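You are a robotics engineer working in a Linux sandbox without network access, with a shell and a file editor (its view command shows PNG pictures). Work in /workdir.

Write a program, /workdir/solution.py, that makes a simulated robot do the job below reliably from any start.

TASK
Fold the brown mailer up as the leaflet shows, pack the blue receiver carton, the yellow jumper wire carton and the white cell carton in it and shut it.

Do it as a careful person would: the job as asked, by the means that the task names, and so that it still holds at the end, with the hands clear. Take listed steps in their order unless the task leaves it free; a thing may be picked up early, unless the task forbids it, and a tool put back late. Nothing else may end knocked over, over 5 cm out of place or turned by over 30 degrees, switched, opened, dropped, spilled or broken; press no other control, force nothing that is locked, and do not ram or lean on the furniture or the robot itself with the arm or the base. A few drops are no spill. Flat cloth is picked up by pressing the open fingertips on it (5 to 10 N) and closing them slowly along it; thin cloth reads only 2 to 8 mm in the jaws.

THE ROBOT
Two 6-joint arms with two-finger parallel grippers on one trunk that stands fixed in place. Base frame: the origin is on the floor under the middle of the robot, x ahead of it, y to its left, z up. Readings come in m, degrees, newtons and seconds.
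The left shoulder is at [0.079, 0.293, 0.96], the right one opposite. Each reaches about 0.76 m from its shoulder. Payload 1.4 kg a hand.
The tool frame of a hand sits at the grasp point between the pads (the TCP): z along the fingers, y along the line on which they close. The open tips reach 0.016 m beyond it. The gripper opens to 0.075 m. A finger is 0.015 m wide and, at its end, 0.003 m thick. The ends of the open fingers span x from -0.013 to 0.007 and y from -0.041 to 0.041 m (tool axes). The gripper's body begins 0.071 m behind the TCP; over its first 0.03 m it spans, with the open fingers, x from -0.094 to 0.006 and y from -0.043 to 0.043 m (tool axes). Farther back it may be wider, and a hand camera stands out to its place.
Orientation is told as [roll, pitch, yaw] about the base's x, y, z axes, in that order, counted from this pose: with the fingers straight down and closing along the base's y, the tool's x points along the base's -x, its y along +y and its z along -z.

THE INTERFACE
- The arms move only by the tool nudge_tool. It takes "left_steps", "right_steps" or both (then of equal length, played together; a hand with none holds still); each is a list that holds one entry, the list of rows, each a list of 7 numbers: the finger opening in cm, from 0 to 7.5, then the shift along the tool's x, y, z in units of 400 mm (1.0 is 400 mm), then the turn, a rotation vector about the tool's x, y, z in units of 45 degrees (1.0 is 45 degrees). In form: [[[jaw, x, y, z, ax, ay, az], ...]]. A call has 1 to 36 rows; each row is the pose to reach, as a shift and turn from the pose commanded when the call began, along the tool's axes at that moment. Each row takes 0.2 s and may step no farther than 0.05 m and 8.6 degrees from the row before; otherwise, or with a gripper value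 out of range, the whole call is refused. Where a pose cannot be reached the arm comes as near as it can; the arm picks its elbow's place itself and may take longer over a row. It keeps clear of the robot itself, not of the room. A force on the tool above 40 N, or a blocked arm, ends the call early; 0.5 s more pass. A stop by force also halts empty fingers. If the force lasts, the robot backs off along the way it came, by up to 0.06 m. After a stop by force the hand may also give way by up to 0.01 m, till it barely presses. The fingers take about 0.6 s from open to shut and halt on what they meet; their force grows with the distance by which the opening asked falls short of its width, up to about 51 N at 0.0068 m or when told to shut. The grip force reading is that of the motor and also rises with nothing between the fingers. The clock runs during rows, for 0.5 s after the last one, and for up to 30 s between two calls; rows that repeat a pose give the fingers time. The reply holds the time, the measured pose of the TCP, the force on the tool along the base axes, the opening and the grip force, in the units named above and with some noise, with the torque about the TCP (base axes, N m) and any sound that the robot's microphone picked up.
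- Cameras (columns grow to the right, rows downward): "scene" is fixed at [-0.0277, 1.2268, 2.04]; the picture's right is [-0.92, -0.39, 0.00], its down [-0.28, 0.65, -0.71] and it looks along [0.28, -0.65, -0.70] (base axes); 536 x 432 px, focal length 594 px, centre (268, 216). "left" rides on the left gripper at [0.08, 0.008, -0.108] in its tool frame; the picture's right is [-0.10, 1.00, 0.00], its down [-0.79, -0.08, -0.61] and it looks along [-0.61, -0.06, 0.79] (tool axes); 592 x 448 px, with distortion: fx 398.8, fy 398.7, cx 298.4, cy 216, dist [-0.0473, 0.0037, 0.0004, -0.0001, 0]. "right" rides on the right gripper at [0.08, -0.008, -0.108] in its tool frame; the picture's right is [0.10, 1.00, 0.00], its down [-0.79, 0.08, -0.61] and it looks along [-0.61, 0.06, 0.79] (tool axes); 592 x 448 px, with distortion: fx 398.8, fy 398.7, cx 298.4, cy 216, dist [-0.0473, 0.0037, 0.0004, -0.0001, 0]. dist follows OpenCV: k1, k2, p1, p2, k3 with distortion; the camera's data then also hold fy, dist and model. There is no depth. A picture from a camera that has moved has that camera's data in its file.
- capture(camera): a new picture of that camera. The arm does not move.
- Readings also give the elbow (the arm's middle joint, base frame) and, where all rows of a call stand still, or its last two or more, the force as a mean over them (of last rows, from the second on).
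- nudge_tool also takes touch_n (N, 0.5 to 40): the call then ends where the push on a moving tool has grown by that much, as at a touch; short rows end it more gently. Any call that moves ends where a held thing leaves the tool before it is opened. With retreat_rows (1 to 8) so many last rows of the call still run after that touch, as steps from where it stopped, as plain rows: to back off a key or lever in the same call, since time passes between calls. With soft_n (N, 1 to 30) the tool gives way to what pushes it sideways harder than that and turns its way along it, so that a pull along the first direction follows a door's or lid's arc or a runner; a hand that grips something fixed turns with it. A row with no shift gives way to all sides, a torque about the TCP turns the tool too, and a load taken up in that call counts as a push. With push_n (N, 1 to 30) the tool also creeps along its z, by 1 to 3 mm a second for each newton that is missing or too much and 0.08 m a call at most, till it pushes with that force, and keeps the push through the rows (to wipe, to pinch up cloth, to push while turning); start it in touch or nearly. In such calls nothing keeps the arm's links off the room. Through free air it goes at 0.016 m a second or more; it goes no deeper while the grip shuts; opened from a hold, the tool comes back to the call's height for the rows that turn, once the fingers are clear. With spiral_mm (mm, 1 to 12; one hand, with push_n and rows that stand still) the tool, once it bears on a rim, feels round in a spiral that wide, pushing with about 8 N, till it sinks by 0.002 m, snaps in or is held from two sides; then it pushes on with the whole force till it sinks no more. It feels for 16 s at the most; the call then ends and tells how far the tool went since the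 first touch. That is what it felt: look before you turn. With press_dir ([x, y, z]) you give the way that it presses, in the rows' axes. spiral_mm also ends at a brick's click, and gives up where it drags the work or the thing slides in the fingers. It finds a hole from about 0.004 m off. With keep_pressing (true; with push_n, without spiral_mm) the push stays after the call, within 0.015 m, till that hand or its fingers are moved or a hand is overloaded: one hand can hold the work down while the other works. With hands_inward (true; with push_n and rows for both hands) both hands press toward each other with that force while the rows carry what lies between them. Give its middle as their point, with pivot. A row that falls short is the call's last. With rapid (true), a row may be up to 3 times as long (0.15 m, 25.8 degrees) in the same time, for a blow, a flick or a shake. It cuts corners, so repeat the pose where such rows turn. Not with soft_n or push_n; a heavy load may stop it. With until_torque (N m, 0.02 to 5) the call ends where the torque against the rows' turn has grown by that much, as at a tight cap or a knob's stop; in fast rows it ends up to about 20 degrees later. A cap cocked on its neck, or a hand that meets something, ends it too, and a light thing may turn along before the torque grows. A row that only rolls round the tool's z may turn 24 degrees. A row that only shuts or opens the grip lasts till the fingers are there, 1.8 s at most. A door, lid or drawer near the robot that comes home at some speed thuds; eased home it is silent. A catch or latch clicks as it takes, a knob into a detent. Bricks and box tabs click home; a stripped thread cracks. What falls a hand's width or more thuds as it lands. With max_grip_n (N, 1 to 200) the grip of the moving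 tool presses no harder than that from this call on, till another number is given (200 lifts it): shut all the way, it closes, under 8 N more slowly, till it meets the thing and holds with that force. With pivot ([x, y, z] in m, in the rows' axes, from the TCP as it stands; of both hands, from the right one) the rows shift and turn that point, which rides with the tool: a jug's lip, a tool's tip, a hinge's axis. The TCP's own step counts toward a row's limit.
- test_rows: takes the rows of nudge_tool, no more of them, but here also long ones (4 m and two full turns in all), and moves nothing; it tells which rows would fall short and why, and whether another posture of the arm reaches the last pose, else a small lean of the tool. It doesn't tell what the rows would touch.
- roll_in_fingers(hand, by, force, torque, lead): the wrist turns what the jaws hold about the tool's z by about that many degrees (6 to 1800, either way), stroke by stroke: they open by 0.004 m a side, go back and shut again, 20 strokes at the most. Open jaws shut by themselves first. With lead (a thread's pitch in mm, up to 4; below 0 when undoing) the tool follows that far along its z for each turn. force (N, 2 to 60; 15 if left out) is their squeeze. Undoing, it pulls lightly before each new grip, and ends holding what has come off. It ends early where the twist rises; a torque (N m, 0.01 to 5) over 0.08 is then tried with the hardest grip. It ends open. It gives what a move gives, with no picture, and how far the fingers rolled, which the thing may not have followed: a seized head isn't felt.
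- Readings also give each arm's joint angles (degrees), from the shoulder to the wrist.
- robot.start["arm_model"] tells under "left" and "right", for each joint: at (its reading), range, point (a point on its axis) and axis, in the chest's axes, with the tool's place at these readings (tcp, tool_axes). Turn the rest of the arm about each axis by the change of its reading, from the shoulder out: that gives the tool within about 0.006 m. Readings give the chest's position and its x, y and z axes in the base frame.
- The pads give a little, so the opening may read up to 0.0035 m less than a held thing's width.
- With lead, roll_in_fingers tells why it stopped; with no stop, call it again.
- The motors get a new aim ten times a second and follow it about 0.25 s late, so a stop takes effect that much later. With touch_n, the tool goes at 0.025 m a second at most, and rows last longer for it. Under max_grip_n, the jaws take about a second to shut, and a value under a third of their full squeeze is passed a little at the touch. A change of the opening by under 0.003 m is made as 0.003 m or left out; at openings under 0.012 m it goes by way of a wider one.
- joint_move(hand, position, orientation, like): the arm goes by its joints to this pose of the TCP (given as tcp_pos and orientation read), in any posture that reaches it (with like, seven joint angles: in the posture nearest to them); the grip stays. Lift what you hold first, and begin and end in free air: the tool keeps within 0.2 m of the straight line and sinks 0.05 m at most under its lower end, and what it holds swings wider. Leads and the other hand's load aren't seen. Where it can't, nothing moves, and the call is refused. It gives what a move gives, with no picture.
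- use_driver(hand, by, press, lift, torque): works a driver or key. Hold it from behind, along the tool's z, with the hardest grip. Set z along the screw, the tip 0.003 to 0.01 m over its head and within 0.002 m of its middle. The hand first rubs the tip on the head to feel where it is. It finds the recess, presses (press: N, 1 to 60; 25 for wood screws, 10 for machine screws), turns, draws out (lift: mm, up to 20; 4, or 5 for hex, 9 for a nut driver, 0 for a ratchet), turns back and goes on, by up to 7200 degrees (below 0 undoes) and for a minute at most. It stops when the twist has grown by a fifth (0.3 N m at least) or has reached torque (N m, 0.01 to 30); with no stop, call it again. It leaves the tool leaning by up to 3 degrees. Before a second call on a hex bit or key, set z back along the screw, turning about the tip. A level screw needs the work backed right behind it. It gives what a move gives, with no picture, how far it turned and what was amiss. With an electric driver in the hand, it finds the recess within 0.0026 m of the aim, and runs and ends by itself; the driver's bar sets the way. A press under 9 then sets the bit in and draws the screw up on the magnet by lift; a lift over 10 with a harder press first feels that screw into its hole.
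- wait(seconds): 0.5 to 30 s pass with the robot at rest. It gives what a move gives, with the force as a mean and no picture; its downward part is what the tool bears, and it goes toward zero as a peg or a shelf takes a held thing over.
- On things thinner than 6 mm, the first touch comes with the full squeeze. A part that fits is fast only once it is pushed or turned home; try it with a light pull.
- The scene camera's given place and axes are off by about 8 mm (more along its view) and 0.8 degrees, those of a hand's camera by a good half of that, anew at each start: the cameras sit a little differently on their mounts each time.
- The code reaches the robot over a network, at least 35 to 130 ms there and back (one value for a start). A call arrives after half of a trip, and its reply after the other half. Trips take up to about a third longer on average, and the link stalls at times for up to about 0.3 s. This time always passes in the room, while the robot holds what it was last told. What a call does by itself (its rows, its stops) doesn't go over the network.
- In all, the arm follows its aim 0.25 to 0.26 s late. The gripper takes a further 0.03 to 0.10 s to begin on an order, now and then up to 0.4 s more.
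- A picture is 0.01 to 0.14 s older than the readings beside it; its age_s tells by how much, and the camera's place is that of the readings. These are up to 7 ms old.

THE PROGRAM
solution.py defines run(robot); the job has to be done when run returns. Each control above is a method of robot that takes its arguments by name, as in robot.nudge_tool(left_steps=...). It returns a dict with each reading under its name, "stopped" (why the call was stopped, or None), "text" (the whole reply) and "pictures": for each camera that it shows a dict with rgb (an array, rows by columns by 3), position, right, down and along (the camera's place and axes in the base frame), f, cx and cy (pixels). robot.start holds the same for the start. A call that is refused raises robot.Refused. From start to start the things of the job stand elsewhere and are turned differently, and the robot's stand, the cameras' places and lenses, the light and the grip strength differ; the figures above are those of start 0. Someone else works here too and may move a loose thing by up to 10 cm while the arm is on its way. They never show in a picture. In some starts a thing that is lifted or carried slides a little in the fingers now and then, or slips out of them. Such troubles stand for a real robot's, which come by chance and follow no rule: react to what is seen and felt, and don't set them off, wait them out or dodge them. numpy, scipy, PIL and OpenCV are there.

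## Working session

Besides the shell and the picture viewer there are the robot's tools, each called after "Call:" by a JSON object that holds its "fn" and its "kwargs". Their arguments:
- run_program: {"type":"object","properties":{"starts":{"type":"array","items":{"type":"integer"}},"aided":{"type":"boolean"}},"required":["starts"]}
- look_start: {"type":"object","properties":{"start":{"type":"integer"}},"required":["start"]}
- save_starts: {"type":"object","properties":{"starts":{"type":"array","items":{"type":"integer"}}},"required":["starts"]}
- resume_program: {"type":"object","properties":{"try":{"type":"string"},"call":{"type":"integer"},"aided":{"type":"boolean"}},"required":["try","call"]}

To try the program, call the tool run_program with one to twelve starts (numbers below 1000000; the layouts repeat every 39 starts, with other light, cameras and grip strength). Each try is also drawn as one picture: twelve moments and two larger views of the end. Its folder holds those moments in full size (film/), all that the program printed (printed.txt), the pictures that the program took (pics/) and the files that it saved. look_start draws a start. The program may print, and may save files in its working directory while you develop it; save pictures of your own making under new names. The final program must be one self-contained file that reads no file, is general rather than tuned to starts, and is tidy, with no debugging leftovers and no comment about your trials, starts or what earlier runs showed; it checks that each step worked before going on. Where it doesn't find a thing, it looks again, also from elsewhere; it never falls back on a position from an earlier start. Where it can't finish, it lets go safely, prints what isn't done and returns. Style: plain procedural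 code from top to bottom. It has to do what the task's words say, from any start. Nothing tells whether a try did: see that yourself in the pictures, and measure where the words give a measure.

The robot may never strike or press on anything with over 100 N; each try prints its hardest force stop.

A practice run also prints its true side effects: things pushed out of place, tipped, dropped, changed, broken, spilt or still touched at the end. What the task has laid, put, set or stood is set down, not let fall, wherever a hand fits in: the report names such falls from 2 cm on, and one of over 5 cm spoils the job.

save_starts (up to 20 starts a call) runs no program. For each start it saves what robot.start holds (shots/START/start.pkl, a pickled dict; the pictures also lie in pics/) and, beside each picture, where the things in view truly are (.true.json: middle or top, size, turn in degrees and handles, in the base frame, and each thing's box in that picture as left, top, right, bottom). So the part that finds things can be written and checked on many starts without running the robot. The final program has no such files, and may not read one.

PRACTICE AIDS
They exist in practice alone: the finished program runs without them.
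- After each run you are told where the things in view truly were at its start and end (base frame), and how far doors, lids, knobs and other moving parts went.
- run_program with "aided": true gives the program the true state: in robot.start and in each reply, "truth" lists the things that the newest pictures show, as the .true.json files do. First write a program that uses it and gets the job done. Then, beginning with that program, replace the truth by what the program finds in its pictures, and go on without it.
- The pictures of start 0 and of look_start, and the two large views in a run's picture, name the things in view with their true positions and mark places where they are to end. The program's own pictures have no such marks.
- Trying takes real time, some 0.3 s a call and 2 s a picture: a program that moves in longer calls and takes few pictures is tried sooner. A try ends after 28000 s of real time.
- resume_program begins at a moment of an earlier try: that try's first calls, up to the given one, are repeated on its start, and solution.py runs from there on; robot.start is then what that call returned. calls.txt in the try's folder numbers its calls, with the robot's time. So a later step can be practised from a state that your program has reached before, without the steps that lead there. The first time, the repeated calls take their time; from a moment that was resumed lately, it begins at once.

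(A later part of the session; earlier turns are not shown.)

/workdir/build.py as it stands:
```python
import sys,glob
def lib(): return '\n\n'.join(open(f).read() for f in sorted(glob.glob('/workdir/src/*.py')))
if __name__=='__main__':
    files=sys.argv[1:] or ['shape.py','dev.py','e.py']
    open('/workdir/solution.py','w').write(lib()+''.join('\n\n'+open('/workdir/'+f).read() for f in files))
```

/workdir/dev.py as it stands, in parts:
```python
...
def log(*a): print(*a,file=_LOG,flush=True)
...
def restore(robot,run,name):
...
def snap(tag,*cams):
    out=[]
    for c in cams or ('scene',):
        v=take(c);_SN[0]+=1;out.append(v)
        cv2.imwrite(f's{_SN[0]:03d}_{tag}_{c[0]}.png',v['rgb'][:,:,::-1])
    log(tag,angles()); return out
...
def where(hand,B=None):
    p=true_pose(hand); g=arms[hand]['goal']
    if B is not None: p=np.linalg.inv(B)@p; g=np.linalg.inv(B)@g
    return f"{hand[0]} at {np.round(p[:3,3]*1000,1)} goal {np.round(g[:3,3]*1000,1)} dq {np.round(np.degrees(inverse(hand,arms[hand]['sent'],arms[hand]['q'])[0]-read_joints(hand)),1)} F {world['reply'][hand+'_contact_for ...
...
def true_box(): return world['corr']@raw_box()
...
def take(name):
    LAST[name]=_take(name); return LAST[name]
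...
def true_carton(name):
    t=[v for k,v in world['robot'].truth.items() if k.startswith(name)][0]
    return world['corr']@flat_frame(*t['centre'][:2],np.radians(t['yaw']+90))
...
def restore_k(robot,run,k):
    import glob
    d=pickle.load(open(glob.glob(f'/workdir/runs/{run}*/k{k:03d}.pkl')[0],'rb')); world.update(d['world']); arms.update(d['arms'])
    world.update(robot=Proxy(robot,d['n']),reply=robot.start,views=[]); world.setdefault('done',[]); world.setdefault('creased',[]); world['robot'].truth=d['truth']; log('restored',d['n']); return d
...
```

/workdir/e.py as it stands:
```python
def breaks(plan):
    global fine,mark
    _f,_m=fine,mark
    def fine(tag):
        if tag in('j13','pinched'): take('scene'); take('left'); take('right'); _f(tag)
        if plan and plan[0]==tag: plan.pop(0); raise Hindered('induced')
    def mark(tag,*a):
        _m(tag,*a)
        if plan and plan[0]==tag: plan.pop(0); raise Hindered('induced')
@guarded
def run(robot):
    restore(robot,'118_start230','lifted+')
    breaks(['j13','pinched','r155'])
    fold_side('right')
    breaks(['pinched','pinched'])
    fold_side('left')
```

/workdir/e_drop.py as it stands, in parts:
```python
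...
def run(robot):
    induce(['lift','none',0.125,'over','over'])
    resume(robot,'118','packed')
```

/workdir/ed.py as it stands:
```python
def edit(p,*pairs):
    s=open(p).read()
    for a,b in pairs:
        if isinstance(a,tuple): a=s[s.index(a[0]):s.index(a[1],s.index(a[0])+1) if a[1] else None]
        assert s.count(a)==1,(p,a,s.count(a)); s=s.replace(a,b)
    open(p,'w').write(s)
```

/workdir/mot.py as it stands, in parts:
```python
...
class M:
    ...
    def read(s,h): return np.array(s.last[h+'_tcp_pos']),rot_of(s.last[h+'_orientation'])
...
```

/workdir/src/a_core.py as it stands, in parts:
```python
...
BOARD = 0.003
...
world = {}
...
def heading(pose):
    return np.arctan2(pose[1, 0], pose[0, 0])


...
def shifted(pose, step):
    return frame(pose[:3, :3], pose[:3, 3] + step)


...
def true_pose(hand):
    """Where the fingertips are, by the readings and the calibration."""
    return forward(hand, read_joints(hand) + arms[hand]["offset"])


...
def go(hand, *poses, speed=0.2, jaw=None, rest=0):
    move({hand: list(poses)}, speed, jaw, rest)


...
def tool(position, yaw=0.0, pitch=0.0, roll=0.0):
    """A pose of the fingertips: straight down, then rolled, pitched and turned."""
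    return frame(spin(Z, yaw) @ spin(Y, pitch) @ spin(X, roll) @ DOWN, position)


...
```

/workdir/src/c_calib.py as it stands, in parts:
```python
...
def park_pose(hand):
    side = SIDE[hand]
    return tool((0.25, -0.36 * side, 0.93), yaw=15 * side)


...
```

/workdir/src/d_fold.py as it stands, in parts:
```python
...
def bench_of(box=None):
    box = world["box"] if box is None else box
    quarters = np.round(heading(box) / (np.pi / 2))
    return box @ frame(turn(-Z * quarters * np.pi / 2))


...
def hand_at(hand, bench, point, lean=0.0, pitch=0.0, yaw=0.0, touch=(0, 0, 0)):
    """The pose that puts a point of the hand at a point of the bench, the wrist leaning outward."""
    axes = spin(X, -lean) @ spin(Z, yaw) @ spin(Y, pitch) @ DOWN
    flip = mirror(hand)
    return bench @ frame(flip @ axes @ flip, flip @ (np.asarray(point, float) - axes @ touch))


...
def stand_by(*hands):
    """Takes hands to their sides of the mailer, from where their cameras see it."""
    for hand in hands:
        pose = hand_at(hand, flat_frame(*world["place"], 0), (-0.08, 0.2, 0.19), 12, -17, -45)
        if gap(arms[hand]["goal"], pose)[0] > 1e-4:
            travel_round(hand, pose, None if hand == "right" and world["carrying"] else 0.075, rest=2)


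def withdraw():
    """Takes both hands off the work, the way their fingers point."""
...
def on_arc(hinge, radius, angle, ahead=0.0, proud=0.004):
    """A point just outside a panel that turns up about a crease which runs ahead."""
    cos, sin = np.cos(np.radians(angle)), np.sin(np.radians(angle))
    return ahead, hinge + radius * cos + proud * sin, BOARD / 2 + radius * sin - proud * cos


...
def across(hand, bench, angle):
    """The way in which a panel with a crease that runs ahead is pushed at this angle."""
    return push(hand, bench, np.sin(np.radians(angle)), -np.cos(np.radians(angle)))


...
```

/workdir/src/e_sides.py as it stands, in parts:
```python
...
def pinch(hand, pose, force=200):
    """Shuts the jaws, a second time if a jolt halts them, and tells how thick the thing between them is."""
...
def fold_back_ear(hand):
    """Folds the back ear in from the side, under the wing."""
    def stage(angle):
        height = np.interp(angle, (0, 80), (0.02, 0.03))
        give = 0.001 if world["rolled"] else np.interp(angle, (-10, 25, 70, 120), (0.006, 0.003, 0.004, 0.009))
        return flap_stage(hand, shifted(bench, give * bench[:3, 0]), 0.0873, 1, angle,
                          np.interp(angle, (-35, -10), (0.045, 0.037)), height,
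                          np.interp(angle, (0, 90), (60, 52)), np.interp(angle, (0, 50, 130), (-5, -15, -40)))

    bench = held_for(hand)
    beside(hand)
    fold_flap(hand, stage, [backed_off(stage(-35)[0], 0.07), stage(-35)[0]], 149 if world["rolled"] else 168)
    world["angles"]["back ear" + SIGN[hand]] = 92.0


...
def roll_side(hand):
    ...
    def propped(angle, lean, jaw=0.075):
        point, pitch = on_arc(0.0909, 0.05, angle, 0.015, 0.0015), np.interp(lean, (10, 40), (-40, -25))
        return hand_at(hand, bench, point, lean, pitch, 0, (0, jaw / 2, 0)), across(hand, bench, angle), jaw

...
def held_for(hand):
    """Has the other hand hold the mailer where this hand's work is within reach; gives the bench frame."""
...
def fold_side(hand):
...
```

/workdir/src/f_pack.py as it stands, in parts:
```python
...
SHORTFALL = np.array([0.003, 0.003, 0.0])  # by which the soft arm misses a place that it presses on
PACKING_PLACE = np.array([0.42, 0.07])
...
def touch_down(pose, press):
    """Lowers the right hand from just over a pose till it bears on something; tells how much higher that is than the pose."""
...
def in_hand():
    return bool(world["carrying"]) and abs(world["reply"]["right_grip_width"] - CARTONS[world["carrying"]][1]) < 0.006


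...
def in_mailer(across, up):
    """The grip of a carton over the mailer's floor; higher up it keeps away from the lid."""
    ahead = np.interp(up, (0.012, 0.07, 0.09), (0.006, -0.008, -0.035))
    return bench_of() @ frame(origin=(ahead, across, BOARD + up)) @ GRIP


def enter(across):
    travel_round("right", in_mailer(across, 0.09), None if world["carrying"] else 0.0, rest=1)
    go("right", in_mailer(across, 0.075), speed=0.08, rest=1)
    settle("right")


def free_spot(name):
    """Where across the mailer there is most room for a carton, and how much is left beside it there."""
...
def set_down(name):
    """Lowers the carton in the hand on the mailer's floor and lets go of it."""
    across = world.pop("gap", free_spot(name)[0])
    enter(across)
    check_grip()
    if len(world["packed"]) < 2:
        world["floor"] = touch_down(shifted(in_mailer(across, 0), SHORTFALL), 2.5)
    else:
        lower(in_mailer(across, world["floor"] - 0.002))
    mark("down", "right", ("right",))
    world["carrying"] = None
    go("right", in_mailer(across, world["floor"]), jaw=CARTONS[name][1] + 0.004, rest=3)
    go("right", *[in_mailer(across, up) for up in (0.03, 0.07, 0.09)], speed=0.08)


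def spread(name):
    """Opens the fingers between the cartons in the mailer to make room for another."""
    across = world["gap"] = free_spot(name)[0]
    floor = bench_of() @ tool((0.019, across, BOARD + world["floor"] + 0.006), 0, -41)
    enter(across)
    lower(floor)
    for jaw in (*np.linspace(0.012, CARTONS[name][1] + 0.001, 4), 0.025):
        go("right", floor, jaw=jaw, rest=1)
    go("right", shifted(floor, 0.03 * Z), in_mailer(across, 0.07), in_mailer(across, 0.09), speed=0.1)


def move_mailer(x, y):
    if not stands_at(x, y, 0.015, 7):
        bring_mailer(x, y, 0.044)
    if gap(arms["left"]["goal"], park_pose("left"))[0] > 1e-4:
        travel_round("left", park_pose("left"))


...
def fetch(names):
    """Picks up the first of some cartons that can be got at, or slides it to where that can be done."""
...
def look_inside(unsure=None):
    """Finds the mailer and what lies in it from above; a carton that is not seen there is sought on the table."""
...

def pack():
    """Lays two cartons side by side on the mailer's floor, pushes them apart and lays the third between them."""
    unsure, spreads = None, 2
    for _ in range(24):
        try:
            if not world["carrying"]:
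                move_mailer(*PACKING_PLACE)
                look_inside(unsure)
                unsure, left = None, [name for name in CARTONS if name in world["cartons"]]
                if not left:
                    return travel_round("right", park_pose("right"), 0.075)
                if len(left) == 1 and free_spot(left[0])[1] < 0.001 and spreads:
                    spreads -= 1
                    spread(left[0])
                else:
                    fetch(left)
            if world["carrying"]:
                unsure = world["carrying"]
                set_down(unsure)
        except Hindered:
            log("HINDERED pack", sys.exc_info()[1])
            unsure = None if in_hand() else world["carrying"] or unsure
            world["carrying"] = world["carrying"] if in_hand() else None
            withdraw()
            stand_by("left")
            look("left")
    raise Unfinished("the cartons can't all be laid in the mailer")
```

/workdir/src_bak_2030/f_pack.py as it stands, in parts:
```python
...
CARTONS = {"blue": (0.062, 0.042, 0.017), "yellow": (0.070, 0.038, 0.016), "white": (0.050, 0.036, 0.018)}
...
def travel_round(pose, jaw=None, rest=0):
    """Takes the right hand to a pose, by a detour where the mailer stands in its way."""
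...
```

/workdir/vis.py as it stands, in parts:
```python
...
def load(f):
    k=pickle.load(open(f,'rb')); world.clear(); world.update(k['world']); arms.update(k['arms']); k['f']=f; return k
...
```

```bash
cd /workdir && python3 - <<'EOF'
from ed import edit
edit('src/e_sides.py',(('        point, pitch = on_arc(0.0909, 0.05, angle, 0.015','    bench = held_for(hand)\n    if hand in'),'''        ahead, pitch = (np.interp(lean, (10, 40), ends) for ends in ((0.012, -0.008), (-42, -28)))
        pose = hand_at(hand, bench, on_arc(0.0909, 0.05, angle, ahead, 0.0015), lean, pitch, 0, (0, jaw / 2, 0))
        return pose, across(hand, bench, angle), jaw

'''))
s=open('e.py').read()
s=s[:s.index('@guarded')]+'''@guarded
def run(robot):
    restore(robot,'118_start230','lifted+')
    breaks(['r155','r155'])
    fold_side('right')
    breaks(['r155','j13'])
    fold_side('left')
'''
open('e.py','w').write(s)
EOF
python3 build.py
```

```text
(no output)
```

Call:
{"fn": "resume_program", "kwargs": {"try": "118_start230", "call": 289, "aided": true}}

```text
start 230: the program ran to its end; ended at 1351 s after 335 calls; force stops 0; side effects: none; picture: runs/124_start230/film.png
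truly, at the start (base frame, m): brown mailer middle [0.348, 0.152, 0.741], turned -116.0 degrees; blue receiver carton middle [0.457, -0.095, 0.748], turned 84.0 degrees; brown mailer inside top [0.352, 0.15, 0.743], turned -116.0 degrees; yellow jumper wire carton middle [0.317, -0.097, 0.748], turned 73.0 degrees; white cell carton middle [0.314, -0.166, 0.749], turned 109.0 degrees; brown mailer front wall middle [0.272, 0.189, 0.741], turned to 0.0 degrees (shut 90.0, open 0.0); brown mailer left outer wall middle [0.402, 0.262, 0.741], turned to -0.0 degrees (shut 90.0, open 0.0); brown mailer back wall middle [0.425, 0.114, 0.741], turned to -0.0 degrees (shut 90.0, open 0.0); brown mailer left front ear middle [0.321, 0.288, 0.741], turned to -0.0 degrees (shut 90.0, open 0.0); brown mailer right inner wall middle [0.265, -0.021, 0.741], turned to 0.0 degrees (shut 90.0, open 0.0); brown mailer left back ear middle [0.472, 0.215, 0.741], turned to 0.0 degrees (shut 90.0, open 0.0); brown mailer left wall top middle [0.417, 0.293, 0.741], turned to 0.0 degrees (shut 90.0, open 0.0); brown mailer right wall top middle [0.28, 0.01, 0.741], turned to 0.0 degrees (shut 90.0, open 0.0); brown mailer right outer wall middle [0.295, 0.041, 0.741], turned to -0.0 degrees (shut 90.0, open 0.0); brown mailer left inner wall middle [0.432, 0.324, 0.741], turned to 0.0 degrees (shut 90.0, open 0.0); brown mailer right front ear middle [0.224, 0.088, 0.741], turned to -0.0 degrees (shut 90.0, open 0.0)
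truly, at the end (base frame, m): brown mailer middle [0.421, 0.102, 0.741], turned -93.0 degrees; blue receiver carton middle [0.608, -0.125, 0.748], turned 83.0 degrees; brown mailer inside top [0.425, 0.102, 0.743], turned -93.0 degrees; yellow jumper wire carton middle [0.51, -0.143, 0.748], turned 84.0 degrees; white cell carton middle [0.314, -0.166, 0.749], turned 109.0 degrees; brown mailer right lid wing middle [0.471, -0.004, 0.857], turned to -0.1 degrees (shut 90.0, open 0.0); brown mailer left lid wing middle [0.483, 0.201, 0.857], turned to -1.1 degrees (shut 90.0, open 0.0); brown mailer left wall top middle [0.426, 0.189, 0.805], turned to 87.1 degrees (shut 90.0, open 0.0); brown mailer right wall top middle [0.416, 0.014, 0.805], turned to 86.0 degrees (shut 90.0, open 0.0); brown mailer left outer wall middle [0.426, 0.193, 0.773], turned to 89.6 degrees (shut 90.0, open 0.0); brown mailer right outer wall middle [0.415, 0.011, 0.773], turned to 89.6 degrees (shut 90.0, open 0.0); brown mailer left inner wall middle [0.426, 0.186, 0.774], turned to 92.3 degrees (shut 90.0, open 0.0); brown mailer right inner wall middle [0.416, 0.018, 0.774], turned to 93.3 degrees (shut 90.0, open 0.0); brown mailer right back ear middle [0.446, 0.013, 0.772], turned to 89.5 degrees (shut 90.0, open 0.0); brown mailer left back ear middle [0.457, 0.187, 0.772], turned to 89.5 degrees (shut 90.0, open 0.0); brown mailer tuck flap middle [0.478, 0.098, 0.937], turned to 0.4 degrees (shut 90.0, open 0.0)
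truly, parts that move: brown mailer front wall turns from 90 (shut) to 0 (open) degrees: 0 at the start, 0 to 90.8 on the way, 89.1 at the end; brown mailer left outer wall turns from 90 (shut) to 0 (open) degrees: -0 at the start, -0 to 90.4 on the way, 89.6 at the end; brown mailer back wall turns from 90 (shut) to 0 (open) degrees: -0 at the start, -0 to 89.1 on the way, 89.1 at the end; brown mailer left front ear turns from 90 (shut) to 0 (open) degrees: -0 at the start, -0.9 to 153 on the way, 89.5 at the end; brown mailer right inner wall turns from 90 (shut) to 0 (open) degrees: 0 at the start, 0 to 98.6 on the way, 93.3 at the end; brown mailer left back ear turns from 90 (shut) to 0 (open) degrees: 0 at the start, -11.3 to 152.8 on the way, 89.5 at the end; brown mailer left wall top turns from 90 (shut) to 0 (open) degrees: 0 at the start, 0 to 98.6 on the way, 87.1 at the end; brown mailer right wall top turns from 90 (shut) to 0 (open) degrees: 0 at the start, 0 to 97.9 on the way, 86 at the end
```

```bash
cd /workdir && grep -vE "^  fit|^    [lr] at|^CK|^flap|^AGAIN|^look .   err" runs/124_start230/log.txt | cut -c1-150 | tail -70
```

```text
restored 289 0.0
r75 bw=85 fw=88 lfe=-1 low=1 lwt=1 rbe=99 rfe=90 riw=12 row=90 rwt=64 | [0.436, 0.161, 0.741] -89.0 t0
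r155 bw=87 fw=87 lfe=-1 lwt=1 rbe=89 rfe=89 riw=58 row=89 rwt=97 | [0.436, 0.161, 0.741] -89.0 t0
HINDERED latch induced
look r  inner+=61/30 top+=0/56 outer+=56/51 err [-4.4  1.3] -0.3 moved [-58.   3.]
r75 bw=82 fw=88 lfe=-1 lwt=1 rbe=90 rfe=89 riw=35 row=89 rwt=69 | [0.435, 0.153, 0.742] -90.0 t0
r155 bw=84 fw=87 lfe=-1 lwt=1 rbe=91 rfe=89 riw=64 row=89 rwt=90 | [0.436, 0.153, 0.742] -90.0 t0
HINDERED latch induced
look r  inner+=38/35 top+=35/56 outer+=52/52 err [-5.  -1.4] -0.4 moved [-54.   1.]
r75 bw=81 fw=88 lfe=-1 lwt=1 rbe=90 rfe=90 riw=42 row=90 rwt=64 | [0.436, 0.155, 0.742] -90.0 t0
r155 bw=83 fw=88 lfe=-1 lwt=1 rbe=90 rfe=90 riw=71 row=90 rwt=82 | [0.437, 0.156, 0.741] -89.0 t0
  ! 386 stopped in row 3 (right hand): the held thing left the tool; the commanded pose is now the measured one heard: click, click / stopped in row 3
j13 back=88.0 top+=81.1 inner+=98.2 w [0.0027, 0.0127] clicks 2
pinched back=88.0 top+=81.8 inner+=98.6 w [0.0027, 0.0086] clicks 2
look r  inner+=96/94 top+=84/86 outer+=90/90 err [1.7 0.3] 0.9 moved [-3. -2.]
look l  back ear-=90/92 back=89/88 err [-0.3 -2.3] 0.4 moved [1. 0.]
look l  front ear-=89/92 back ear-=93/92 back=89/89 err [ 0.6 -0.4] 0.1 moved [2. 2.]
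under bw=89 fw=89 lbe=92 lfe=92 liw=3 low=7 lwt=3 rbe=90 rfe=90 riw=94 row=90 rwt=86 | [0.421, 0.1, 0.742] -90.0 t0
look l  outer-=43/40 err [ 0.2 -1.7] -0.4 moved [-0. -1.]
r75 fw=89 lbe=91 lfe=92 liw=11 llwg=-1 low=90 lwt=67 rfe=90 riw=93 row=90 rwt=86 | [0.421, 0.101, 0.741] -90.0 t0
r155 bw=89 fw=89 lbe=91 lfe=91 liw=56 low=90 lwt=99 rfe=90 riw=93 row=90 rwt=86 | [0.421, 0.101, 0.741] -90.0 t0
HINDERED latch induced
TIGHT way left 1 0.011
look l  inner-=20/28 top-=66/57 outer-=51/51 err [ 2.1 -0.5] -0.6 moved [-2.  5.]
r75 fw=89 lbe=89 lfe=89 liw=100 llwg=-1 low=79 lwt=17 rbe=90 rfe=90 riw=93 row=90 rwt=86 | [0.42, 0.097, 0.741] -91.0 t0
  ! 539 stopped in row 3 (left hand): the held thing left the tool; the commanded pose is now the measured one stopped in row 3 (left hand): the held 
r155 bw=89 fw=88 lbe=89 lfe=89 liw=103 low=88 lwt=52 rbe=90 rfe=90 riw=93 row=90 rwt=86 | [0.428, 0.094, 0.742] -93.0 t1
j13 back=89.0 top+=86.0 inner+=93.4 top-=69.8 inner-=106.1 w [0.0137, 0.0027] clicks 0
HINDERED latch induced
TIGHT way left 1 0.006
look l  inner-=58/62 top-=36/36 outer-=51/51 err [ 1.5 -0.9] -0.1 moved [ 7. -1.]
r75 fw=89 lbe=89 lfe=89 liw=73 llwg=-1 low=82 lwt=45 rbe=90 rfe=90 riw=93 row=90 rwt=86 | [0.419, 0.096, 0.742] -90.0 t0
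r155 bw=89 fw=89 lbe=89 lfe=89 liw=96 llwg=-1 low=88 lwt=59 rbe=90 rfe=90 riw=93 row=90 rwt=86 | [0.42, 0.096, 0.742] -91.0 t0
  ! 592 stopped in row 3 (left hand): the held thing left the tool; the commanded pose is now the measured one stopped in row 3 (left hand): the held 
j13 back=89.1 top+=86.0 inner+=93.3 top-=69.4 inner-=109.2 w [0.0127, 0.0027] clicks 0
pinched back=88.8 top+=86.0 inner+=93.3 top-=73.2 inner-=107.1 w [0.0084, 0.0027] clicks 0
  ! 617  heard: click, click
look l  inner-=96/92 top-=84/87 outer-=90/90 err [ 2.9 -1.9] -0.6 moved [3. 3.]
```

```bash
cd /workdir && python3 - <<'EOF'
from ed import edit
edit('src/f_pack.py',
(('def pack():','        except Hindered:\n            log("HINDERED pack"'),'''def take_again(name):
    """Strokes a carton that has slipped into the mailer off the front wall, and grips it where the fingers fit in."""
    _, width, height = CARTONS[name]
    across = np.clip(world["packed"][name][1, 3], -0.06, 0.06)
    begin, end = (bench_of() @ tool((ahead, across, BOARD + height), 0, pitch) for ahead, pitch in ((0, -33), (0.024, -41)))
    enter(across)
    go("right", shifted(begin, 0.045 * Z), begin, (end, -2 * Z), shifted(end, 0.02 * Z), speed=0.04)
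    go("right", in_mailer(across, 0.07), in_mailer(across, 0.09), speed=0.08)
    look_inside()
    lying = world["packed"][name]
    across = lying[1, 3]
    if abs(across) > 0.055 or abs(np.sin(heading(lying))) > 0.35:
        return
    enter(across)
    go("right", in_mailer(across, 0.06), jaw=width + 0.014, rest=2)
    pose = shifted(in_mailer(across, 0), touch_down(in_mailer(across, 0), 2) * Z)
    if abs(pinch("right", shifted(pose, 0.003 * Z), 20) - width) < 0.005:
        world["cartons"][name] = bench_of() @ world["packed"].pop(name)
        world.update(carrying=name, taken_at=pose)
    else:
        go("right", pose, jaw=world["reply"]["right_grip_width"] + 0.008, rest=3)
    log("again", name, world["carrying"], world["reply"]["right_grip_width"])
    go("right", shifted(pose, 0.03 * Z), in_mailer(across, 0.075), in_mailer(across, 0.09), speed=0.08)


def pack():
    """Lays two cartons side by side on the mailer's floor, pushes them apart and lays the third between them."""
    unsure, slipped, spreads = None, None, 2
    for _ in range(24):
        try:
            if not world["carrying"]:
                move_mailer(*PACKING_PLACE)
                look_inside(unsure)
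                unsure, left = None, [name for name in CARTONS if name in world["cartons"]]
                if slipped in world["packed"]:
                    take_again(slipped)
                elif not left:
                    return travel_round("right", park_pose("right"), 0.075)
                elif len(left) == 1 and free_spot(left[0])[1] < 0.001 and spreads:
                    spreads -= 1
                    spread(left[0])
                else:
                    fetch(left)
                slipped = None
            if world["carrying"]:
                unsure = world["carrying"]
                set_down(unsure)
'''),
('''            unsure = None if in_hand() else world["carrying"] or unsure
            world["carrying"] = world["carrying"] if in_hand() else None
''','''            if world["carrying"] and not in_hand():
                unsure = slipped = world["carrying"]
                world["carrying"] = None
'''))
s=open('e_drop.py').read().replace("['lift','none',0.125,'over','over']","['over','none','over','none','over']")
open('e.py','w').write(s)
EOF
python3 build.py
```

```text
(no output)
```

Call:
{"fn": "resume_program", "kwargs": {"try": "118_start230", "call": 449, "aided": true}}

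```text
start 230: the program ran to its end; ended at 1765 s after 380 calls; force stops 0; side effects: spare wires was dropped, not set down; spare cells was dropped, not set down; blue receiver carton was let fall 5 cm into its place; yellow jumper wire carton was let fall 5 cm into its place; white cell carton was let fall 7 cm into its place; picture: runs/125_start230/film.png
truly, at the start (base frame, m): brown mailer middle [0.348, 0.152, 0.741], turned -116.0 degrees; blue receiver carton middle [0.457, -0.095, 0.748], turned 84.0 degrees; brown mailer inside top [0.352, 0.15, 0.743], turned -116.0 degrees; yellow jumper wire carton middle [0.317, -0.097, 0.748], turned 73.0 degrees; white cell carton middle [0.314, -0.166, 0.749], turned 109.0 degrees; brown mailer front wall middle [0.272, 0.189, 0.741], turned to 0.0 degrees (shut 90.0, open 0.0); brown mailer left outer wall middle [0.402, 0.262, 0.741], turned to -0.0 degrees (shut 90.0, open 0.0); brown mailer back wall middle [0.425, 0.114, 0.741], turned to -0.0 degrees (shut 90.0, open 0.0); brown mailer left front ear middle [0.321, 0.288, 0.741], turned to -0.0 degrees (shut 90.0, open 0.0); brown mailer right inner wall middle [0.265, -0.021, 0.741], turned to 0.0 degrees (shut 90.0, open 0.0); brown mailer left back ear middle [0.472, 0.215, 0.741], turned to 0.0 degrees (shut 90.0, open 0.0); brown mailer left wall top middle [0.417, 0.293, 0.741], turned to 0.0 degrees (shut 90.0, open 0.0); brown mailer right wall top middle [0.28, 0.01, 0.741], turned to 0.0 degrees (shut 90.0, open 0.0); brown mailer right outer wall middle [0.295, 0.041, 0.741], turned to -0.0 degrees (shut 90.0, open 0.0); brown mailer left inner wall middle [0.432, 0.324, 0.741], turned to 0.0 degrees (shut 90.0,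 open 0.0); brown mailer right front ear middle [0.224, 0.088, 0.741], turned to -0.0 degrees (shut 90.0, open 0.0)
truly, at the end (base frame, m): brown mailer middle [0.417, 0.07, 0.741], turned -91.0 degrees; blue receiver carton middle [0.396, 0.085, 0.751], turned 88.0 degrees; yellow jumper wire carton middle [0.401, 0.038, 0.751], turned 89.0 degrees; white cell carton middle [0.329, 0.093, 0.765], turned 102.0 degrees; brown mailer front wall middle [0.363, 0.07, 0.773], turned to 89.4 degrees (shut 90.0, open 0.0); brown mailer left wall top middle [0.418, 0.158, 0.805], turned to 89.1 degrees (shut 90.0, open 0.0); brown mailer left outer wall middle [0.418, 0.161, 0.773], turned to 89.6 degrees (shut 90.0, open 0.0); brown mailer left inner wall middle [0.418, 0.154, 0.774], turned to 90.2 degrees (shut 90.0, open 0.0); brown mailer left lid wing middle [0.474, 0.172, 0.857], turned to -0.6 degrees (shut 90.0, open 0.0); brown mailer lid middle [0.472, 0.069, 0.857], turned to -0.7 degrees (shut 90.0, open 0.0); brown mailer tuck flap middle [0.474, 0.069, 0.937], turned to -0.1 degrees (shut 90.0, open 0.0); brown mailer right inner wall middle [0.416, -0.014, 0.775], turned to 98.4 degrees (shut 90.0, open 0.0); brown mailer right outer wall middle [0.416, -0.021, 0.773], turned to 89.6 degrees (shut 90.0, open 0.0); brown mailer back wall middle [0.471, 0.069, 0.773], turned to 89.6 degrees (shut 90.0, open 0.0); brown mailer right lid wing middle [0.471, -0.033, 0.857], turned to -0.1 degrees (shut 90.0, open 0.0)
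truly, parts that move: brown mailer front wall turns from 90 (shut) to 0 (open) degrees: 0 at the start, 0 to 89.5 on the way, 89.4 at the end; brown mailer left outer wall turns from 90 (shut) to 0 (open) degrees: -0 at the start, -0 to 89.6 on the way, 89.6 at the end; brown mailer back wall turns from 90 (shut) to 0 (open) degrees: -0 at the start, -0 to 89.6 on the way, 89.6 at the end; brown mailer left front ear turns from 90 (shut) to 0 (open) degrees: -0 at the start, -0 to 89.5 on the way, 89.5 at the end; brown mailer right inner wall turns from 90 (shut) to 0 (open) degrees: 0 at the start, 0 to 98.5 on the way, 98.4 at the end; brown mailer left back ear turns from 90 (shut) to 0 (open) degrees: 0 at the start, 0 to 89.5 on the way, 89.5 at the end; brown mailer left wall top turns from 90 (shut) to 0 (open) degrees: 0 at the start, 0 to 89.2 on the way, 89.1 at the end; brown mailer right wall top turns from 90 (shut) to 0 (open) degrees: 0 at the start, 0 to 80.8 on the way, 80.8 at the end
```

```bash
cd /workdir && grep -vE "^  fit|^    [lr] at|^  carton|^carton|^look|^drop |^down|^plan|^drag" runs/125_start230/log.txt | cut -c1-130 | uniq | tail -70
```

```text
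restored 449 0.2
touch -0.9
picked blue 0.041
DROPPED over blue [0.405 0.105 0.828]
HINDERED pack the held thing left the tool
    blue [-18.  33.] -179 0.751 0 est [-19.  31.] 0 age 0
    blue [-17.  34.] 180 0.751 0 est [-19.  32.] 0 age 0
touch -2.8
again blue blue 0.0412
touch -2.8
    blue [-16.  21.] -173 0.751 0 est [-18.  19.] 5 age 0
touch -0.8
picked yellow 0.0374
DROPPED over yellow [0.4   0.049 0.824]
HINDERED pack the held thing left the tool
    blue [-17.  21.] -174 0.751 0 est [-20.  19.] 5 age 0
    yellow [-22. -32.] 180 0.772 41 est [-23. -20.] -15 age 0
    blue [-16.  21.] -174 0.751 0 est [-19.  19.] 6 age 0
    yellow [-21. -32.] 180 0.772 41 est [-24. -22.] -12 age 0
touch 12.1
again yellow None 0.0315
    blue [-15.  21.] -175 0.751 0 est [-16.  20.] 5 age 0
    yellow [-21. -32.] -180 0.772 40 est [-22. -22.] -12 age 0
  ! 662  right hand out of reach, approached as far as the arm can: row 1 (row 1: the arm can't take that pose from this posture; 
HINDERED pack a pose was out of reach
  ?? arms 34 mm apart f- m5; commanded 23 f- m5
    blue [-20.  16.] -178 0.751 0 est [-21.  14.] 4 age 0
    yellow [-21. -32.] 180 0.771 39 est [-22. -24.] -14 age 0
  ! 689  right hand out of reach, approached as far as the arm can: row 1 (row 1: the arm can't take that pose from this posture; 
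HINDERED pack a pose was out of reach
  ?? arms 7 mm apart f- m5; commanded 2 f- m5
    blue [-21.  15.] 180 0.751 0 est [-22.  15.] 0 age 0
    yellow [-15. -32.] 180 0.751 0 est [-18. -33.] -2 age 0
touch -1.7
    blue [-22.  14.] 180 0.751 0 est [-22.  14.] 0 age 0
    yellow [-16. -33.] 180 0.751 0 est [-18. -32.] -1 age 0
touch -0.7
picked white 0.0355
    blue [-21.  15.] 179 0.751 0 est [-21.  14.] -1 age 0
    yellow [-16. -32.] 180 0.751 0 est [-17. -32.] -1 age 0
Traceback (most recent call last):
  File "solution.py", line 2505, in stages
    insist(globals()["stage_"+s]); checkpoint(s)
    ~~~~~~^^^^^^^^^^^^^^^^^^^^^^^
  File "solution.py", line 2296, in insist
    return stage()
  File "solution.py", line 2046, in pack
    look_inside(unsure)
    ~~~~~~~~~~~^^^^^^^^
  File "solution.py", line 2011, in look_inside
    find_cartons(unsure)
    ~~~~~~~~~~~~^^^^^^^^
  File "solution.py", line 1705, in find_cartons
    raise Unfinished(f"the {missing[0]} carton isn't found")
<run_path>.Unfinished: the white carton isn't found

fail bw=90 fw=89 liw=90 low=90 lwt=89 ld=-1 riw=98 row=90 rwt=81 | [0.417, 0.07, 0.741] -91.0 t0
```

```bash
cd /workdir && grep -n -A22 "picked white" runs/125_start230/log.txt | cut -c1-230; grep -n -B6 -A3 "! 662" runs/125_start230/log.txt | cut -c1-250;  ls runs/125_start230/*down*
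```

```text
118:picked white 0.0355
119-    r at [ 8.3 34.  26.4] goal [ 5.  33.   5.2] dq [-0.3  3.4  1.8 -3.7  0.3  0.4] F [-2.1, 0.3, 9.7]
120-down bw=90 fw=89 lfe=90 liw=90 low=90 lwt=89 ld=-1 rbe=90 riw=98 row=90 rwt=81 | [0.417, 0.07, 0.741] -91.0 t0
121-  fit 0.99
122-look r   err [ 0.  -0.2] -0.0 moved [ 1. -0.]
123-  carton blue 0.79
124-carton blue [0.398 0.085 0.743] err [ 0.2 -1.2] 0.2
125-  carton white 0.35
126-  carton white 0.35
127-  carton white 0.39
128-  carton white 0.37
129-  carton yellow 0.73
130-carton yellow [0.402 0.039 0.743] err [-1.4 -0.8] -0.8
131-    blue [-21.  15.] 179 0.751 0 est [-21.  14.] -1 age 0
132-    yellow [-16. -32.] 180 0.751 0 est [-17. -32.] -1 age 0
133-  carton white 0.38
134-  carton white 0.46
135-  carton white 0.33
136-  carton white 0.33
137-  carton white 0.52
138-  carton white 0.51
139-  carton white 0.34
140-  carton white 0.46
66-  carton blue 0.58
67-carton blue [0.398 0.101 0.743] err [-0.1 -1.1] -0.8
68-  carton yellow 0.55
69-carton yellow [0.391 0.06  0.743] err [-0.8 10.3] -12.8
70-    blue [-15.  21.] -175 0.751 0 est [-16.  20.] 5 age 0
71-    yellow [-21. -32.] -180 0.772 40 est [-22. -22.] -12 age 0
72:  ! 662  right hand out of reach, approached as far as the arm can: row 1 (row 1: the arm can't take that pose from this posture; short by 0.0 m and 4.0 degrees)
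73-HINDERED pack a pose was out of reach
74-  ?? arms 34 mm apart f- m5; commanded 23 f- m5
75-  fit 0.93
runs/125_start230/s011_down_r.png
runs/125_start230/s037_down_r.png
```

```bash
cd /workdir && python3 - <<'EOF'
from ed import edit
edit('src/f_pack.py',
(('def take_again(name):','def pack():'),'''def lay_flat(name):
    """Strokes a carton that has slipped into the mailer off the front wall and to where there is room for it."""
    across, top = np.clip(world["packed"].pop(name)[1, 3], -0.06, 0.045), BOARD + CARTONS[name][2]
    begin = bench_of() @ tool((-0.013, across, top), 0, -28)
    end = bench_of() @ tool((0.016, free_spot(name)[0], top - 0.002), 0, -36)
    enter(across)
    go("right", shifted(begin, 0.05 * Z), begin, (begin, -3 * Z), (end, 2 * X - 3 * Z), speed=0.04, rest=2)
    go("right", shifted(end, 0.03 * Z), in_mailer(across, 0.075), in_mailer(across, 0.09), speed=0.08)


'''),
('''                if slipped in world["packed"]:
                    take_again(slipped)
''','''                if slipped in world["packed"]:
                    unsure = slipped
                    lay_flat(slipped)
'''),
('''    world["carrying"] = None
    go("right", in_mailer(across, world["floor"]), jaw=CARTONS[name][1] + 0.004, rest=3)
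    go("right", *[in_mailer(across, up) for up in (0.03, 0.07, 0.09)], speed=0.08)
''','''    world["carrying"] = None
    rise = (true_pose("right") - in_mailer(across, 0))[2, 3]
    rise, play_left = (rise, 0.02) if rise > 0.011 else (world["floor"], 0.004)
    go("right", in_mailer(across, rise), jaw=CARTONS[name][1] + play_left, rest=3)
    go("right", *[in_mailer(across, up) for up in (max(rise, 0.03), 0.07, 0.09)], speed=0.08)
'''),
('''        world["floor"] = touch_down(shifted(in_mailer(across, 0), SHORTFALL), 2.5)
''','''        world["floor"] = min(0.006, touch_down(shifted(in_mailer(across, 0), SHORTFALL), 2.5))
'''),
('''    across = world["gap"] = free_spot(name)[0]
''','''    across = np.clip(free_spot(name)[0], -0.033, 0.02)
'''),
('''in_mailer(across, 0.07), in_mailer(across, 0.09), speed=0.1)
''','''in_mailer(across, 0.07), in_mailer(across, 0.09), speed=0.1)
    world["gap"] = across
'''),
('''            withdraw()
            stand_by("left")
''','''            withdraw()
            stand_by("right", "left")
'''))
edit('src/f_pack.py',('rise, play_left = ','rise, slack = '),('+ play_left','+ slack'))
EOF
sed -n '/^def set_down/,/^def spread/p' src/f_pack.py; grep -h -B1 "^down" runs/117*/log.txt runs/118*/log.txt runs/120*/log.txt | grep " r at" | sed 's/.*at \[\(.*\)\] goal.*/\1/' | awk '{printf "%.0f ", $3-10}'
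```

```text
def set_down(name):
    """Lowers the carton in the hand on the mailer's floor and lets go of it."""
    across = world.pop("gap", free_spot(name)[0])
    enter(across)
    check_grip()
    if len(world["packed"]) < 2:
        world["floor"] = min(0.006, touch_down(shifted(in_mailer(across, 0), SHORTFALL), 2.5))
    else:
        lower(in_mailer(across, world["floor"] - 0.002))
    mark("down", "right", ("right",))
    world["carrying"] = None
    rise = (true_pose("right") - in_mailer(across, 0))[2, 3]
    rise, slack = (rise, 0.02) if rise > 0.011 else (world["floor"], 0.004)
    go("right", in_mailer(across, rise), jaw=CARTONS[name][1] + slack, rest=3)
    go("right", *[in_mailer(across, up) for up in (max(rise, 0.03), 0.07, 0.09)], speed=0.08)


def spread(name):
0 -3 -1 2 2 3 1 1 2 1 1 -0 1 -1 0 3 3 3 3 2 1 0 -0 0 2 -2 -0 2 -2 -1 -0 -4 0 0 -0 2 -1 -1 -0 4 0 2 2 5 5 2 0 0 4 -1 7 2 2 4 2 -0 0 2 -1 1 0 4 1 1 -1 1 0 2 4 
```

```bash
cd /workdir && sed -i "s/\['over','none','over','none','over'\]/['over','over','over']/; s/'118','packed'/'118','parked'/" e.py && python3 build.py
```

```text
(no output)
```

Call:
{"fn": "resume_program", "kwargs": {"try": "118_start230", "call": 449, "aided": true}}

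```text
start 230: the program ran to its end; ended at 2147 s after 527 calls; force stops 0; side effects: spare gps was dropped, not set down; spare cells was dropped, not set down; blue receiver carton was let fall 7 cm into its place; yellow jumper wire carton was let fall 4 cm into its place; white cell carton was let fall 7 cm into its place; picture: runs/126_start230/film.png
truly, at the start (base frame, m): brown mailer middle [0.348, 0.152, 0.741], turned -116.0 degrees; blue receiver carton middle [0.457, -0.095, 0.748], turned 84.0 degrees; brown mailer inside top [0.352, 0.15, 0.743], turned -116.0 degrees; yellow jumper wire carton middle [0.317, -0.097, 0.748], turned 73.0 degrees; white cell carton middle [0.314, -0.166, 0.749], turned 109.0 degrees; brown mailer front wall middle [0.272, 0.189, 0.741], turned to 0.0 degrees (shut 90.0, open 0.0); brown mailer left outer wall middle [0.402, 0.262, 0.741], turned to -0.0 degrees (shut 90.0, open 0.0); brown mailer back wall middle [0.425, 0.114, 0.741], turned to -0.0 degrees (shut 90.0, open 0.0); brown mailer left front ear middle [0.321, 0.288, 0.741], turned to -0.0 degrees (shut 90.0, open 0.0); brown mailer right inner wall middle [0.265, -0.021, 0.741], turned to 0.0 degrees (shut 90.0, open 0.0); brown mailer left back ear middle [0.472, 0.215, 0.741], turned to 0.0 degrees (shut 90.0, open 0.0); brown mailer left wall top middle [0.417, 0.293, 0.741], turned to 0.0 degrees (shut 90.0, open 0.0); brown mailer right wall top middle [0.28, 0.01, 0.741], turned to 0.0 degrees (shut 90.0, open 0.0); brown mailer right outer wall middle [0.295, 0.041, 0.741], turned to -0.0 degrees (shut 90.0, open 0.0); brown mailer left inner wall middle [0.432, 0.324, 0.741], turned to 0.0 degrees (shut 90.0, open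 0.0); brown mailer right front ear middle [0.224, 0.088, 0.741], turned to -0.0 degrees (shut 90.0, open 0.0)
truly, at the end (base frame, m): brown mailer middle [0.435, 0.137, 0.741], turned -85.0 degrees; blue receiver carton middle [0.413, 0.179, 0.751], turned 103.0 degrees; yellow jumper wire carton middle [0.423, 0.091, 0.751], turned 89.0 degrees; white cell carton middle [0.419, 0.136, 0.752], turned 96.0 degrees; brown mailer right wall top middle [0.443, 0.05, 0.804], turned to 93.3 degrees (shut 90.0, open 0.0); brown mailer left wall top middle [0.427, 0.224, 0.804], turned to 92.5 degrees (shut 90.0, open 0.0); brown mailer right lid wing middle [0.441, 0.059, 0.788], turned to 93.6 degrees (shut 90.0, open 0.0); brown mailer right outer wall middle [0.443, 0.046, 0.773], turned to 89.6 degrees (shut 90.0, open 0.0); brown mailer left lid wing middle [0.427, 0.215, 0.788], turned to 93.1 degrees (shut 90.0, open 0.0); brown mailer left outer wall middle [0.427, 0.228, 0.773], turned to 89.6 degrees (shut 90.0, open 0.0); brown mailer tuck flap middle [0.385, 0.132, 0.789], turned to 95.5 degrees (shut 90.0, open 0.0); brown mailer lid middle [0.437, 0.137, 0.811], turned to 83.2 degrees (shut 90.0, open 0.0); brown mailer front wall middle [0.381, 0.132, 0.773], turned to 89.7 degrees (shut 90.0, open 0.0); brown mailer back wall middle [0.489, 0.142, 0.773], turned to 89.8 degrees (shut 90.0, open 0.0); mailer leaflet middle [0.727, 0.119, 0.873], turned -91.0 degrees; orange t-shirt middle [0.435, 0.75, 0.742], its own corners (two of the hem, then the upper outer ends) [[0.192, 0.9, 0.742], [0.215, 0.568, 0.742], [0.567, 0.506, 0.743], [0.532, 1.01, 0.743]], the middle of its top edge [0.637, 0.764, 0.742], 100% lying open
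truly, parts that move: brown mailer front wall turns from 90 (shut) to 0 (open) degrees: 0 at the start, 0 to 91.2 on the way, 89.7 at the end; brown mailer left outer wall turns from 90 (shut) to 0 (open) degrees: -0 at the start, -0 to 90.4 on the way, 89.6 at the end; brown mailer back wall turns from 90 (shut) to 0 (open) degrees: -0 at the start, -0 to 91.2 on the way, 89.8 at the end; brown mailer left front ear turns from 90 (shut) to 0 (open) degrees: -0 at the start, -0 to 89.5 on the way, 89.5 at the end; brown mailer right inner wall turns from 90 (shut) to 0 (open) degrees: 0 at the start, 0 to 98.5 on the way, 86 at the end; brown mailer left back ear turns from 90 (shut) to 0 (open) degrees: 0 at the start, 0 to 90 on the way, 89.5 at the end; brown mailer left wall top turns from 90 (shut) to 0 (open) degrees: 0 at the start, 0 to 94.1 on the way, 92.5 at the end; brown mailer right wall top turns from 90 (shut) to 0 (open) degrees: 0 at the start, 0 to 93.6 on the way, 93.3 at the end
```

```bash
cd /workdir && grep -vE "^  fit|^    [lr] at|^  carton|^carton|^look|^drop |^down|^plan|^drag" runs/126_start230/log.txt | cut -c1-110 | uniq | head -48
```

```text
restored 449 0.2
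touch -0.7
picked blue 0.041
DROPPED over blue [0.405 0.103 0.826]
HINDERED pack the held thing left the tool
    blue [-16.  32.] 179 0.751 0 est [-18.  30.] 0 age 0
    blue [-18.  32.] -180 0.751 0 est [-16.  30.] -1 age 0
touch -0.9
picked yellow 0.0372
DROPPED over yellow [0.434 0.041 0.823]
HINDERED pack the held thing left the tool
    blue [-16.  31.] 180 0.751 0 est [-17.  29.] 1 age 0
    yellow [-21. -33.] 180 0.772 40 est [-23. -26.] -14 age 0
    blue [-17.  32.] 179 0.751 0 est [-18.  31.] 0 age 0
    yellow [-17. -33.] -180 0.751 0 est [-19. -33.] 0 age 0
    blue [-20.  44.] -171 0.751 0 est [-19.  42.] 9 age 0
    yellow [-17. -42.] 175 0.751 0 est [-18. -42.] -6 age 0
    blue [-20.  44.] -171 0.751 0 est [-19.  42.] 9 age 0
    yellow [-17. -42.] 175 0.751 0 est [-18. -42.] -5 age 0
touch -1.6
    blue [-18.  44.] -171 0.751 0 est [-19.  43.] 8 age 0
    yellow [-15. -43.] 174 0.751 0 est [-16. -44.] -7 age 0
touch -0.6
picked white 0.0355
DROPPED over white [0.399 0.095 0.823]
HINDERED pack the held thing left the tool
    blue [-18.  44.] -172 0.751 0 est [-20.  42.] 9 age 0
    yellow [-16. -44.] 174 0.751 0 est [-19. -44.] -7 age 0
    white [-16.   1.] -179 0.752 0 est [-18.  -1.] 1 age 0
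    blue [-18.  43.] -171 0.751 0 est [-20.  42.] 9 age 0
    yellow [-16. -44.] 174 0.751 0 est [-17. -44.] -8 age 0
    white [-15.   0.] -179 0.752 0 est [-16.  -1.] 0 age 0
CK packed 717
flap fw=89 lbe=90 liw=90 low=90 lwt=89 ld=-3 riw=98 rlwg=155 row=90 rwt=81 | [0.434, 0.151, 0.742] -91.0 t0
flap fw=89 lbe=90 liw=90 llwg=157 low=90 lwt=89 ld=-4 rbe=90 riw=98 row=90 rwt=81 | [0.437, 0.145, 0.741] -90.
CK wings 804
tuck pinched 0.0021
tuck bw=89 fw=89 lbe=90 liw=86 llwg=94 low=90 lwt=94 ld=1 riw=98 rlwg=94 rwt=81 tf=94 | [0.44, 0.146, 0.742] -
CK tuck 836
l38 bw=91 fw=90 llwg=93 lwt=93 ld=27 rbe=90 riw=92 rlwg=94 row=90 rwt=89 tf=118 | [0.438, 0.137, 0.741] -87.0 
l55 bw=91 fw=90 llwg=93 lwt=93 ld=47 rbe=90 riw=92 rlwg=94 row=90 rwt=89 tf=123 | [0.438, 0.137, 0.741] -87.0 
l59 bw=91 fw=90 llwg=93 lwt=93 ld=51 rbe=90 riw=91 rlwg=96 row=90 rwt=89 tf=124 | [0.438, 0.137, 0.741] -87.0 
l63 bw=91 fw=90 llwg=93 lwt=93 ld=54 rbe=90 riw=90 rlwg=96 row=90 rwt=90 tf=126 | [0.438, 0.137, 0.741] -87.0 
pressed bw=91 fw=90 llwg=93 lwt=93 ld=54 rbe=90 riw=88 rlwg=96 row=89 rwt=92 tf=126 | [0.436, 0.137, 0.741] -8
AGAIN shut_lid
l38 bw=90 fw=90 liw=86 llwg=93 lwt=93 ld=52 riw=86 rlwg=94 row=90 rwt=94 tf=102 | [0.436, 0.134, 0.741] -86.0 
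l55 bw=90 fw=90 liw=86 llwg=93 lwt=93 ld=50 riw=86 rlwg=94 row=90 rwt=94 tf=121 | [0.436, 0.135, 0.741] -86.0 
l59 bw=90 fw=90 liw=86 llwg=93 lwt=93 ld=53 riw=86 rlwg=94 row=90 rwt=94 tf=123 | [0.436, 0.135, 0.741] -86.0 
```

```bash
cd /workdir && python3 - <<'EOF'
import pickle,glob
for f in sorted(glob.glob('/workdir/runs/126_start230/k*.pkl'))[:12]:
    d=pickle.load(open(f,'rb')); print(f[-8:],d['tag'],d['n'],list(d['world']['packed']))
EOF
```

```text
k001.pkl look 464 []
k002.pkl look 468 []
k003.pkl carton 472 []
k006.pkl look 505 []
k007.pkl look 509 []
k008.pkl carton 510 []
k009.pkl look 521 []
k010.pkl carton 522 []
k011.pkl carton 525 ['blue']
k014.pkl look 552 ['blue']
k015.pkl look 572 ['blue']
k016.pkl look 576 ['blue']
```

```bash
cd /workdir && cat > e.py <<'EOF'
@guarded
def run(robot):
    restore_k(robot,'126_start230',10); look_inside('blue')
    def show(tag):
        take('right'); take('scene'); B=np.linalg.inv(bench_of(true_box())); c=B@true_carton('blue')
        log(tag,where('right',bench_of()),np.round(c[:2,3]*1000),world['box'][:2,3]-true_box()[:2,3])
    across=0.031; top=0.02
    for p0,p1,x0,x1,press in ((-28,-36,-0.013,0.016,3),(-24,-24,-0.018,0.004,5),(-30,-30,-0.005,0.012,8)):
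        begin = bench_of() @ tool((x0, across, top), 0, p0); end = bench_of() @ tool((x1, across, top-0.002), 0, p1)
        enter(across)
        go("right", shifted(begin, 0.05 * Z), begin, (begin, -press * Z), speed=0.04, rest=2); show('down')
        go("right", (end, 2 * X - press * Z), speed=0.04, rest=2); show('end'); snap('end','right')
        go("right", shifted(end, 0.03 * Z), in_mailer(across, 0.075), in_mailer(across, 0.09), speed=0.08); show('up')
EOF
python3 build.py
```

```text
(no output)
```

Call:
{"fn": "resume_program", "kwargs": {"try": "126_start230", "call": 522, "aided": true}}

```text
start 230: the program ran to its end; ended at 1236 s after 50 calls; force stops 0; side effects: spare gps was dropped, not set down; blue receiver carton was let fall 7 cm into its place; picture: runs/127_start230/film.png
truly, at the start (base frame, m): brown mailer middle [0.348, 0.152, 0.741], turned -116.0 degrees; blue receiver carton middle [0.457, -0.095, 0.748], turned 84.0 degrees; brown mailer inside top [0.352, 0.15, 0.743], turned -116.0 degrees; yellow jumper wire carton middle [0.317, -0.097, 0.748], turned 73.0 degrees; white cell carton middle [0.314, -0.166, 0.749], turned 109.0 degrees; brown mailer front wall middle [0.272, 0.189, 0.741], turned to 0.0 degrees (shut 90.0, open 0.0); brown mailer left outer wall middle [0.402, 0.262, 0.741], turned to -0.0 degrees (shut 90.0, open 0.0); brown mailer back wall middle [0.425, 0.114, 0.741], turned to -0.0 degrees (shut 90.0, open 0.0); brown mailer left front ear middle [0.321, 0.288, 0.741], turned to -0.0 degrees (shut 90.0, open 0.0); brown mailer right inner wall middle [0.265, -0.021, 0.741], turned to 0.0 degrees (shut 90.0, open 0.0); brown mailer left back ear middle [0.472, 0.215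, 0.741], turned to 0.0 degrees (shut 90.0, open 0.0); brown mailer left wall top middle [0.417, 0.293, 0.741], turned to 0.0 degrees (shut 90.0, open 0.0); brown mailer right wall top middle [0.28, 0.01, 0.741], turned to 0.0 degrees (shut 90.0, open 0.0); brown mailer right outer wall middle [0.295, 0.041, 0.741], turned to -0.0 degrees (shut 90.0, open 0.0); brown mailer left inner wall middle [0.432, 0.324, 0.741], turned to 0.0 degrees (shut 90.0, open 0.0); brown mailer right front ear middle [0.224, 0.088, 0.741], turned to -0.0 degrees (shut 90.0, open 0.0)
truly, at the end (base frame, m): brown mailer middle [0.473, 0.079, 0.741], turned -92.0 degrees; blue receiver carton middle [0.46, 0.112, 0.751], turned 88.0 degrees; brown mailer inside top [0.477, 0.079, 0.743], turned -92.0 degrees; yellow jumper wire carton middle [0.51, -0.143, 0.748], turned 84.0 degrees; white cell carton middle [0.314, -0.166, 0.749], turned 109.0 degrees; brown mailer front wall middle [0.419, 0.081, 0.773], turned to 89.2 degrees (shut 90.0, open 0.0); brown mailer left wall top middle [0.475, 0.167, 0.805], turned to 89.0 degrees (shut 90.0, open 0.0); brown mailer left inner wall middle [0.475, 0.163, 0.774], turned to 90.4 degrees (shut 90.0, open 0.0); brown mailer left outer wall middle [0.476, 0.17, 0.773], turned to 89.6 degrees (shut 90.0, open 0.0); brown mailer lid middle [0.528, 0.078, 0.857], turned to -0.2 degrees (shut 90.0, open 0.0); brown mailer right wall top middle [0.471, -0.008, 0.805], turned to 80.9 degrees (shut 90.0, open 0.0); brown mailer right front ear middle [0.44, -0.008, 0.772], turned to 89.5 degrees (shut 90.0, open 0.0); brown mailer back wall middle [0.527, 0.078, 0.773], turned to 89.7 degrees (shut 90.0, open 0.0); brown mailer left lid wing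 middle [0.531, 0.18, 0.857], turned to -0.6 degrees (shut 90.0, open 0.0); brown mailer right inner wall middle [0.471, -0.005, 0.775], turned to 98.4 degrees (shut 90.0, open 0.0); brown mailer right outer wall middle [0.47, -0.012, 0.773], turned to 89.6 degrees (shut 90.0, open 0.0)
truly, parts that move: brown mailer front wall turns from 90 (shut) to 0 (open) degrees: 0 at the start, 0 to 89.4 on the way, 89.2 at the end; brown mailer left outer wall turns from 90 (shut) to 0 (open) degrees: -0 at the start, -0 to 89.6 on the way, 89.6 at the end; brown mailer back wall turns from 90 (shut) to 0 (open) degrees: -0 at the start, -0 to 89.7 on the way, 89.7 at the end; brown mailer left front ear turns from 90 (shut) to 0 (open) degrees: -0 at the start, -0 to 89.5 on the way, 89.5 at the end; brown mailer right inner wall turns from 90 (shut) to 0 (open) degrees: 0 at the start, 0 to 98.5 on the way, 98.4 at the end; brown mailer left back ear turns from 90 (shut) to 0 (open) degrees: 0 at the start, 0 to 89.5 on the way, 89.5 at the end; brown mailer left wall top turns from 90 (shut) to 0 (open) degrees: 0 at the start, 0 to 89.2 on the way, 89 at the end; brown mailer right wall top turns from 90 (shut) to 0 (open) degrees: 0 at the start, 0 to 80.9 on the way, 80.9 at the end
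```

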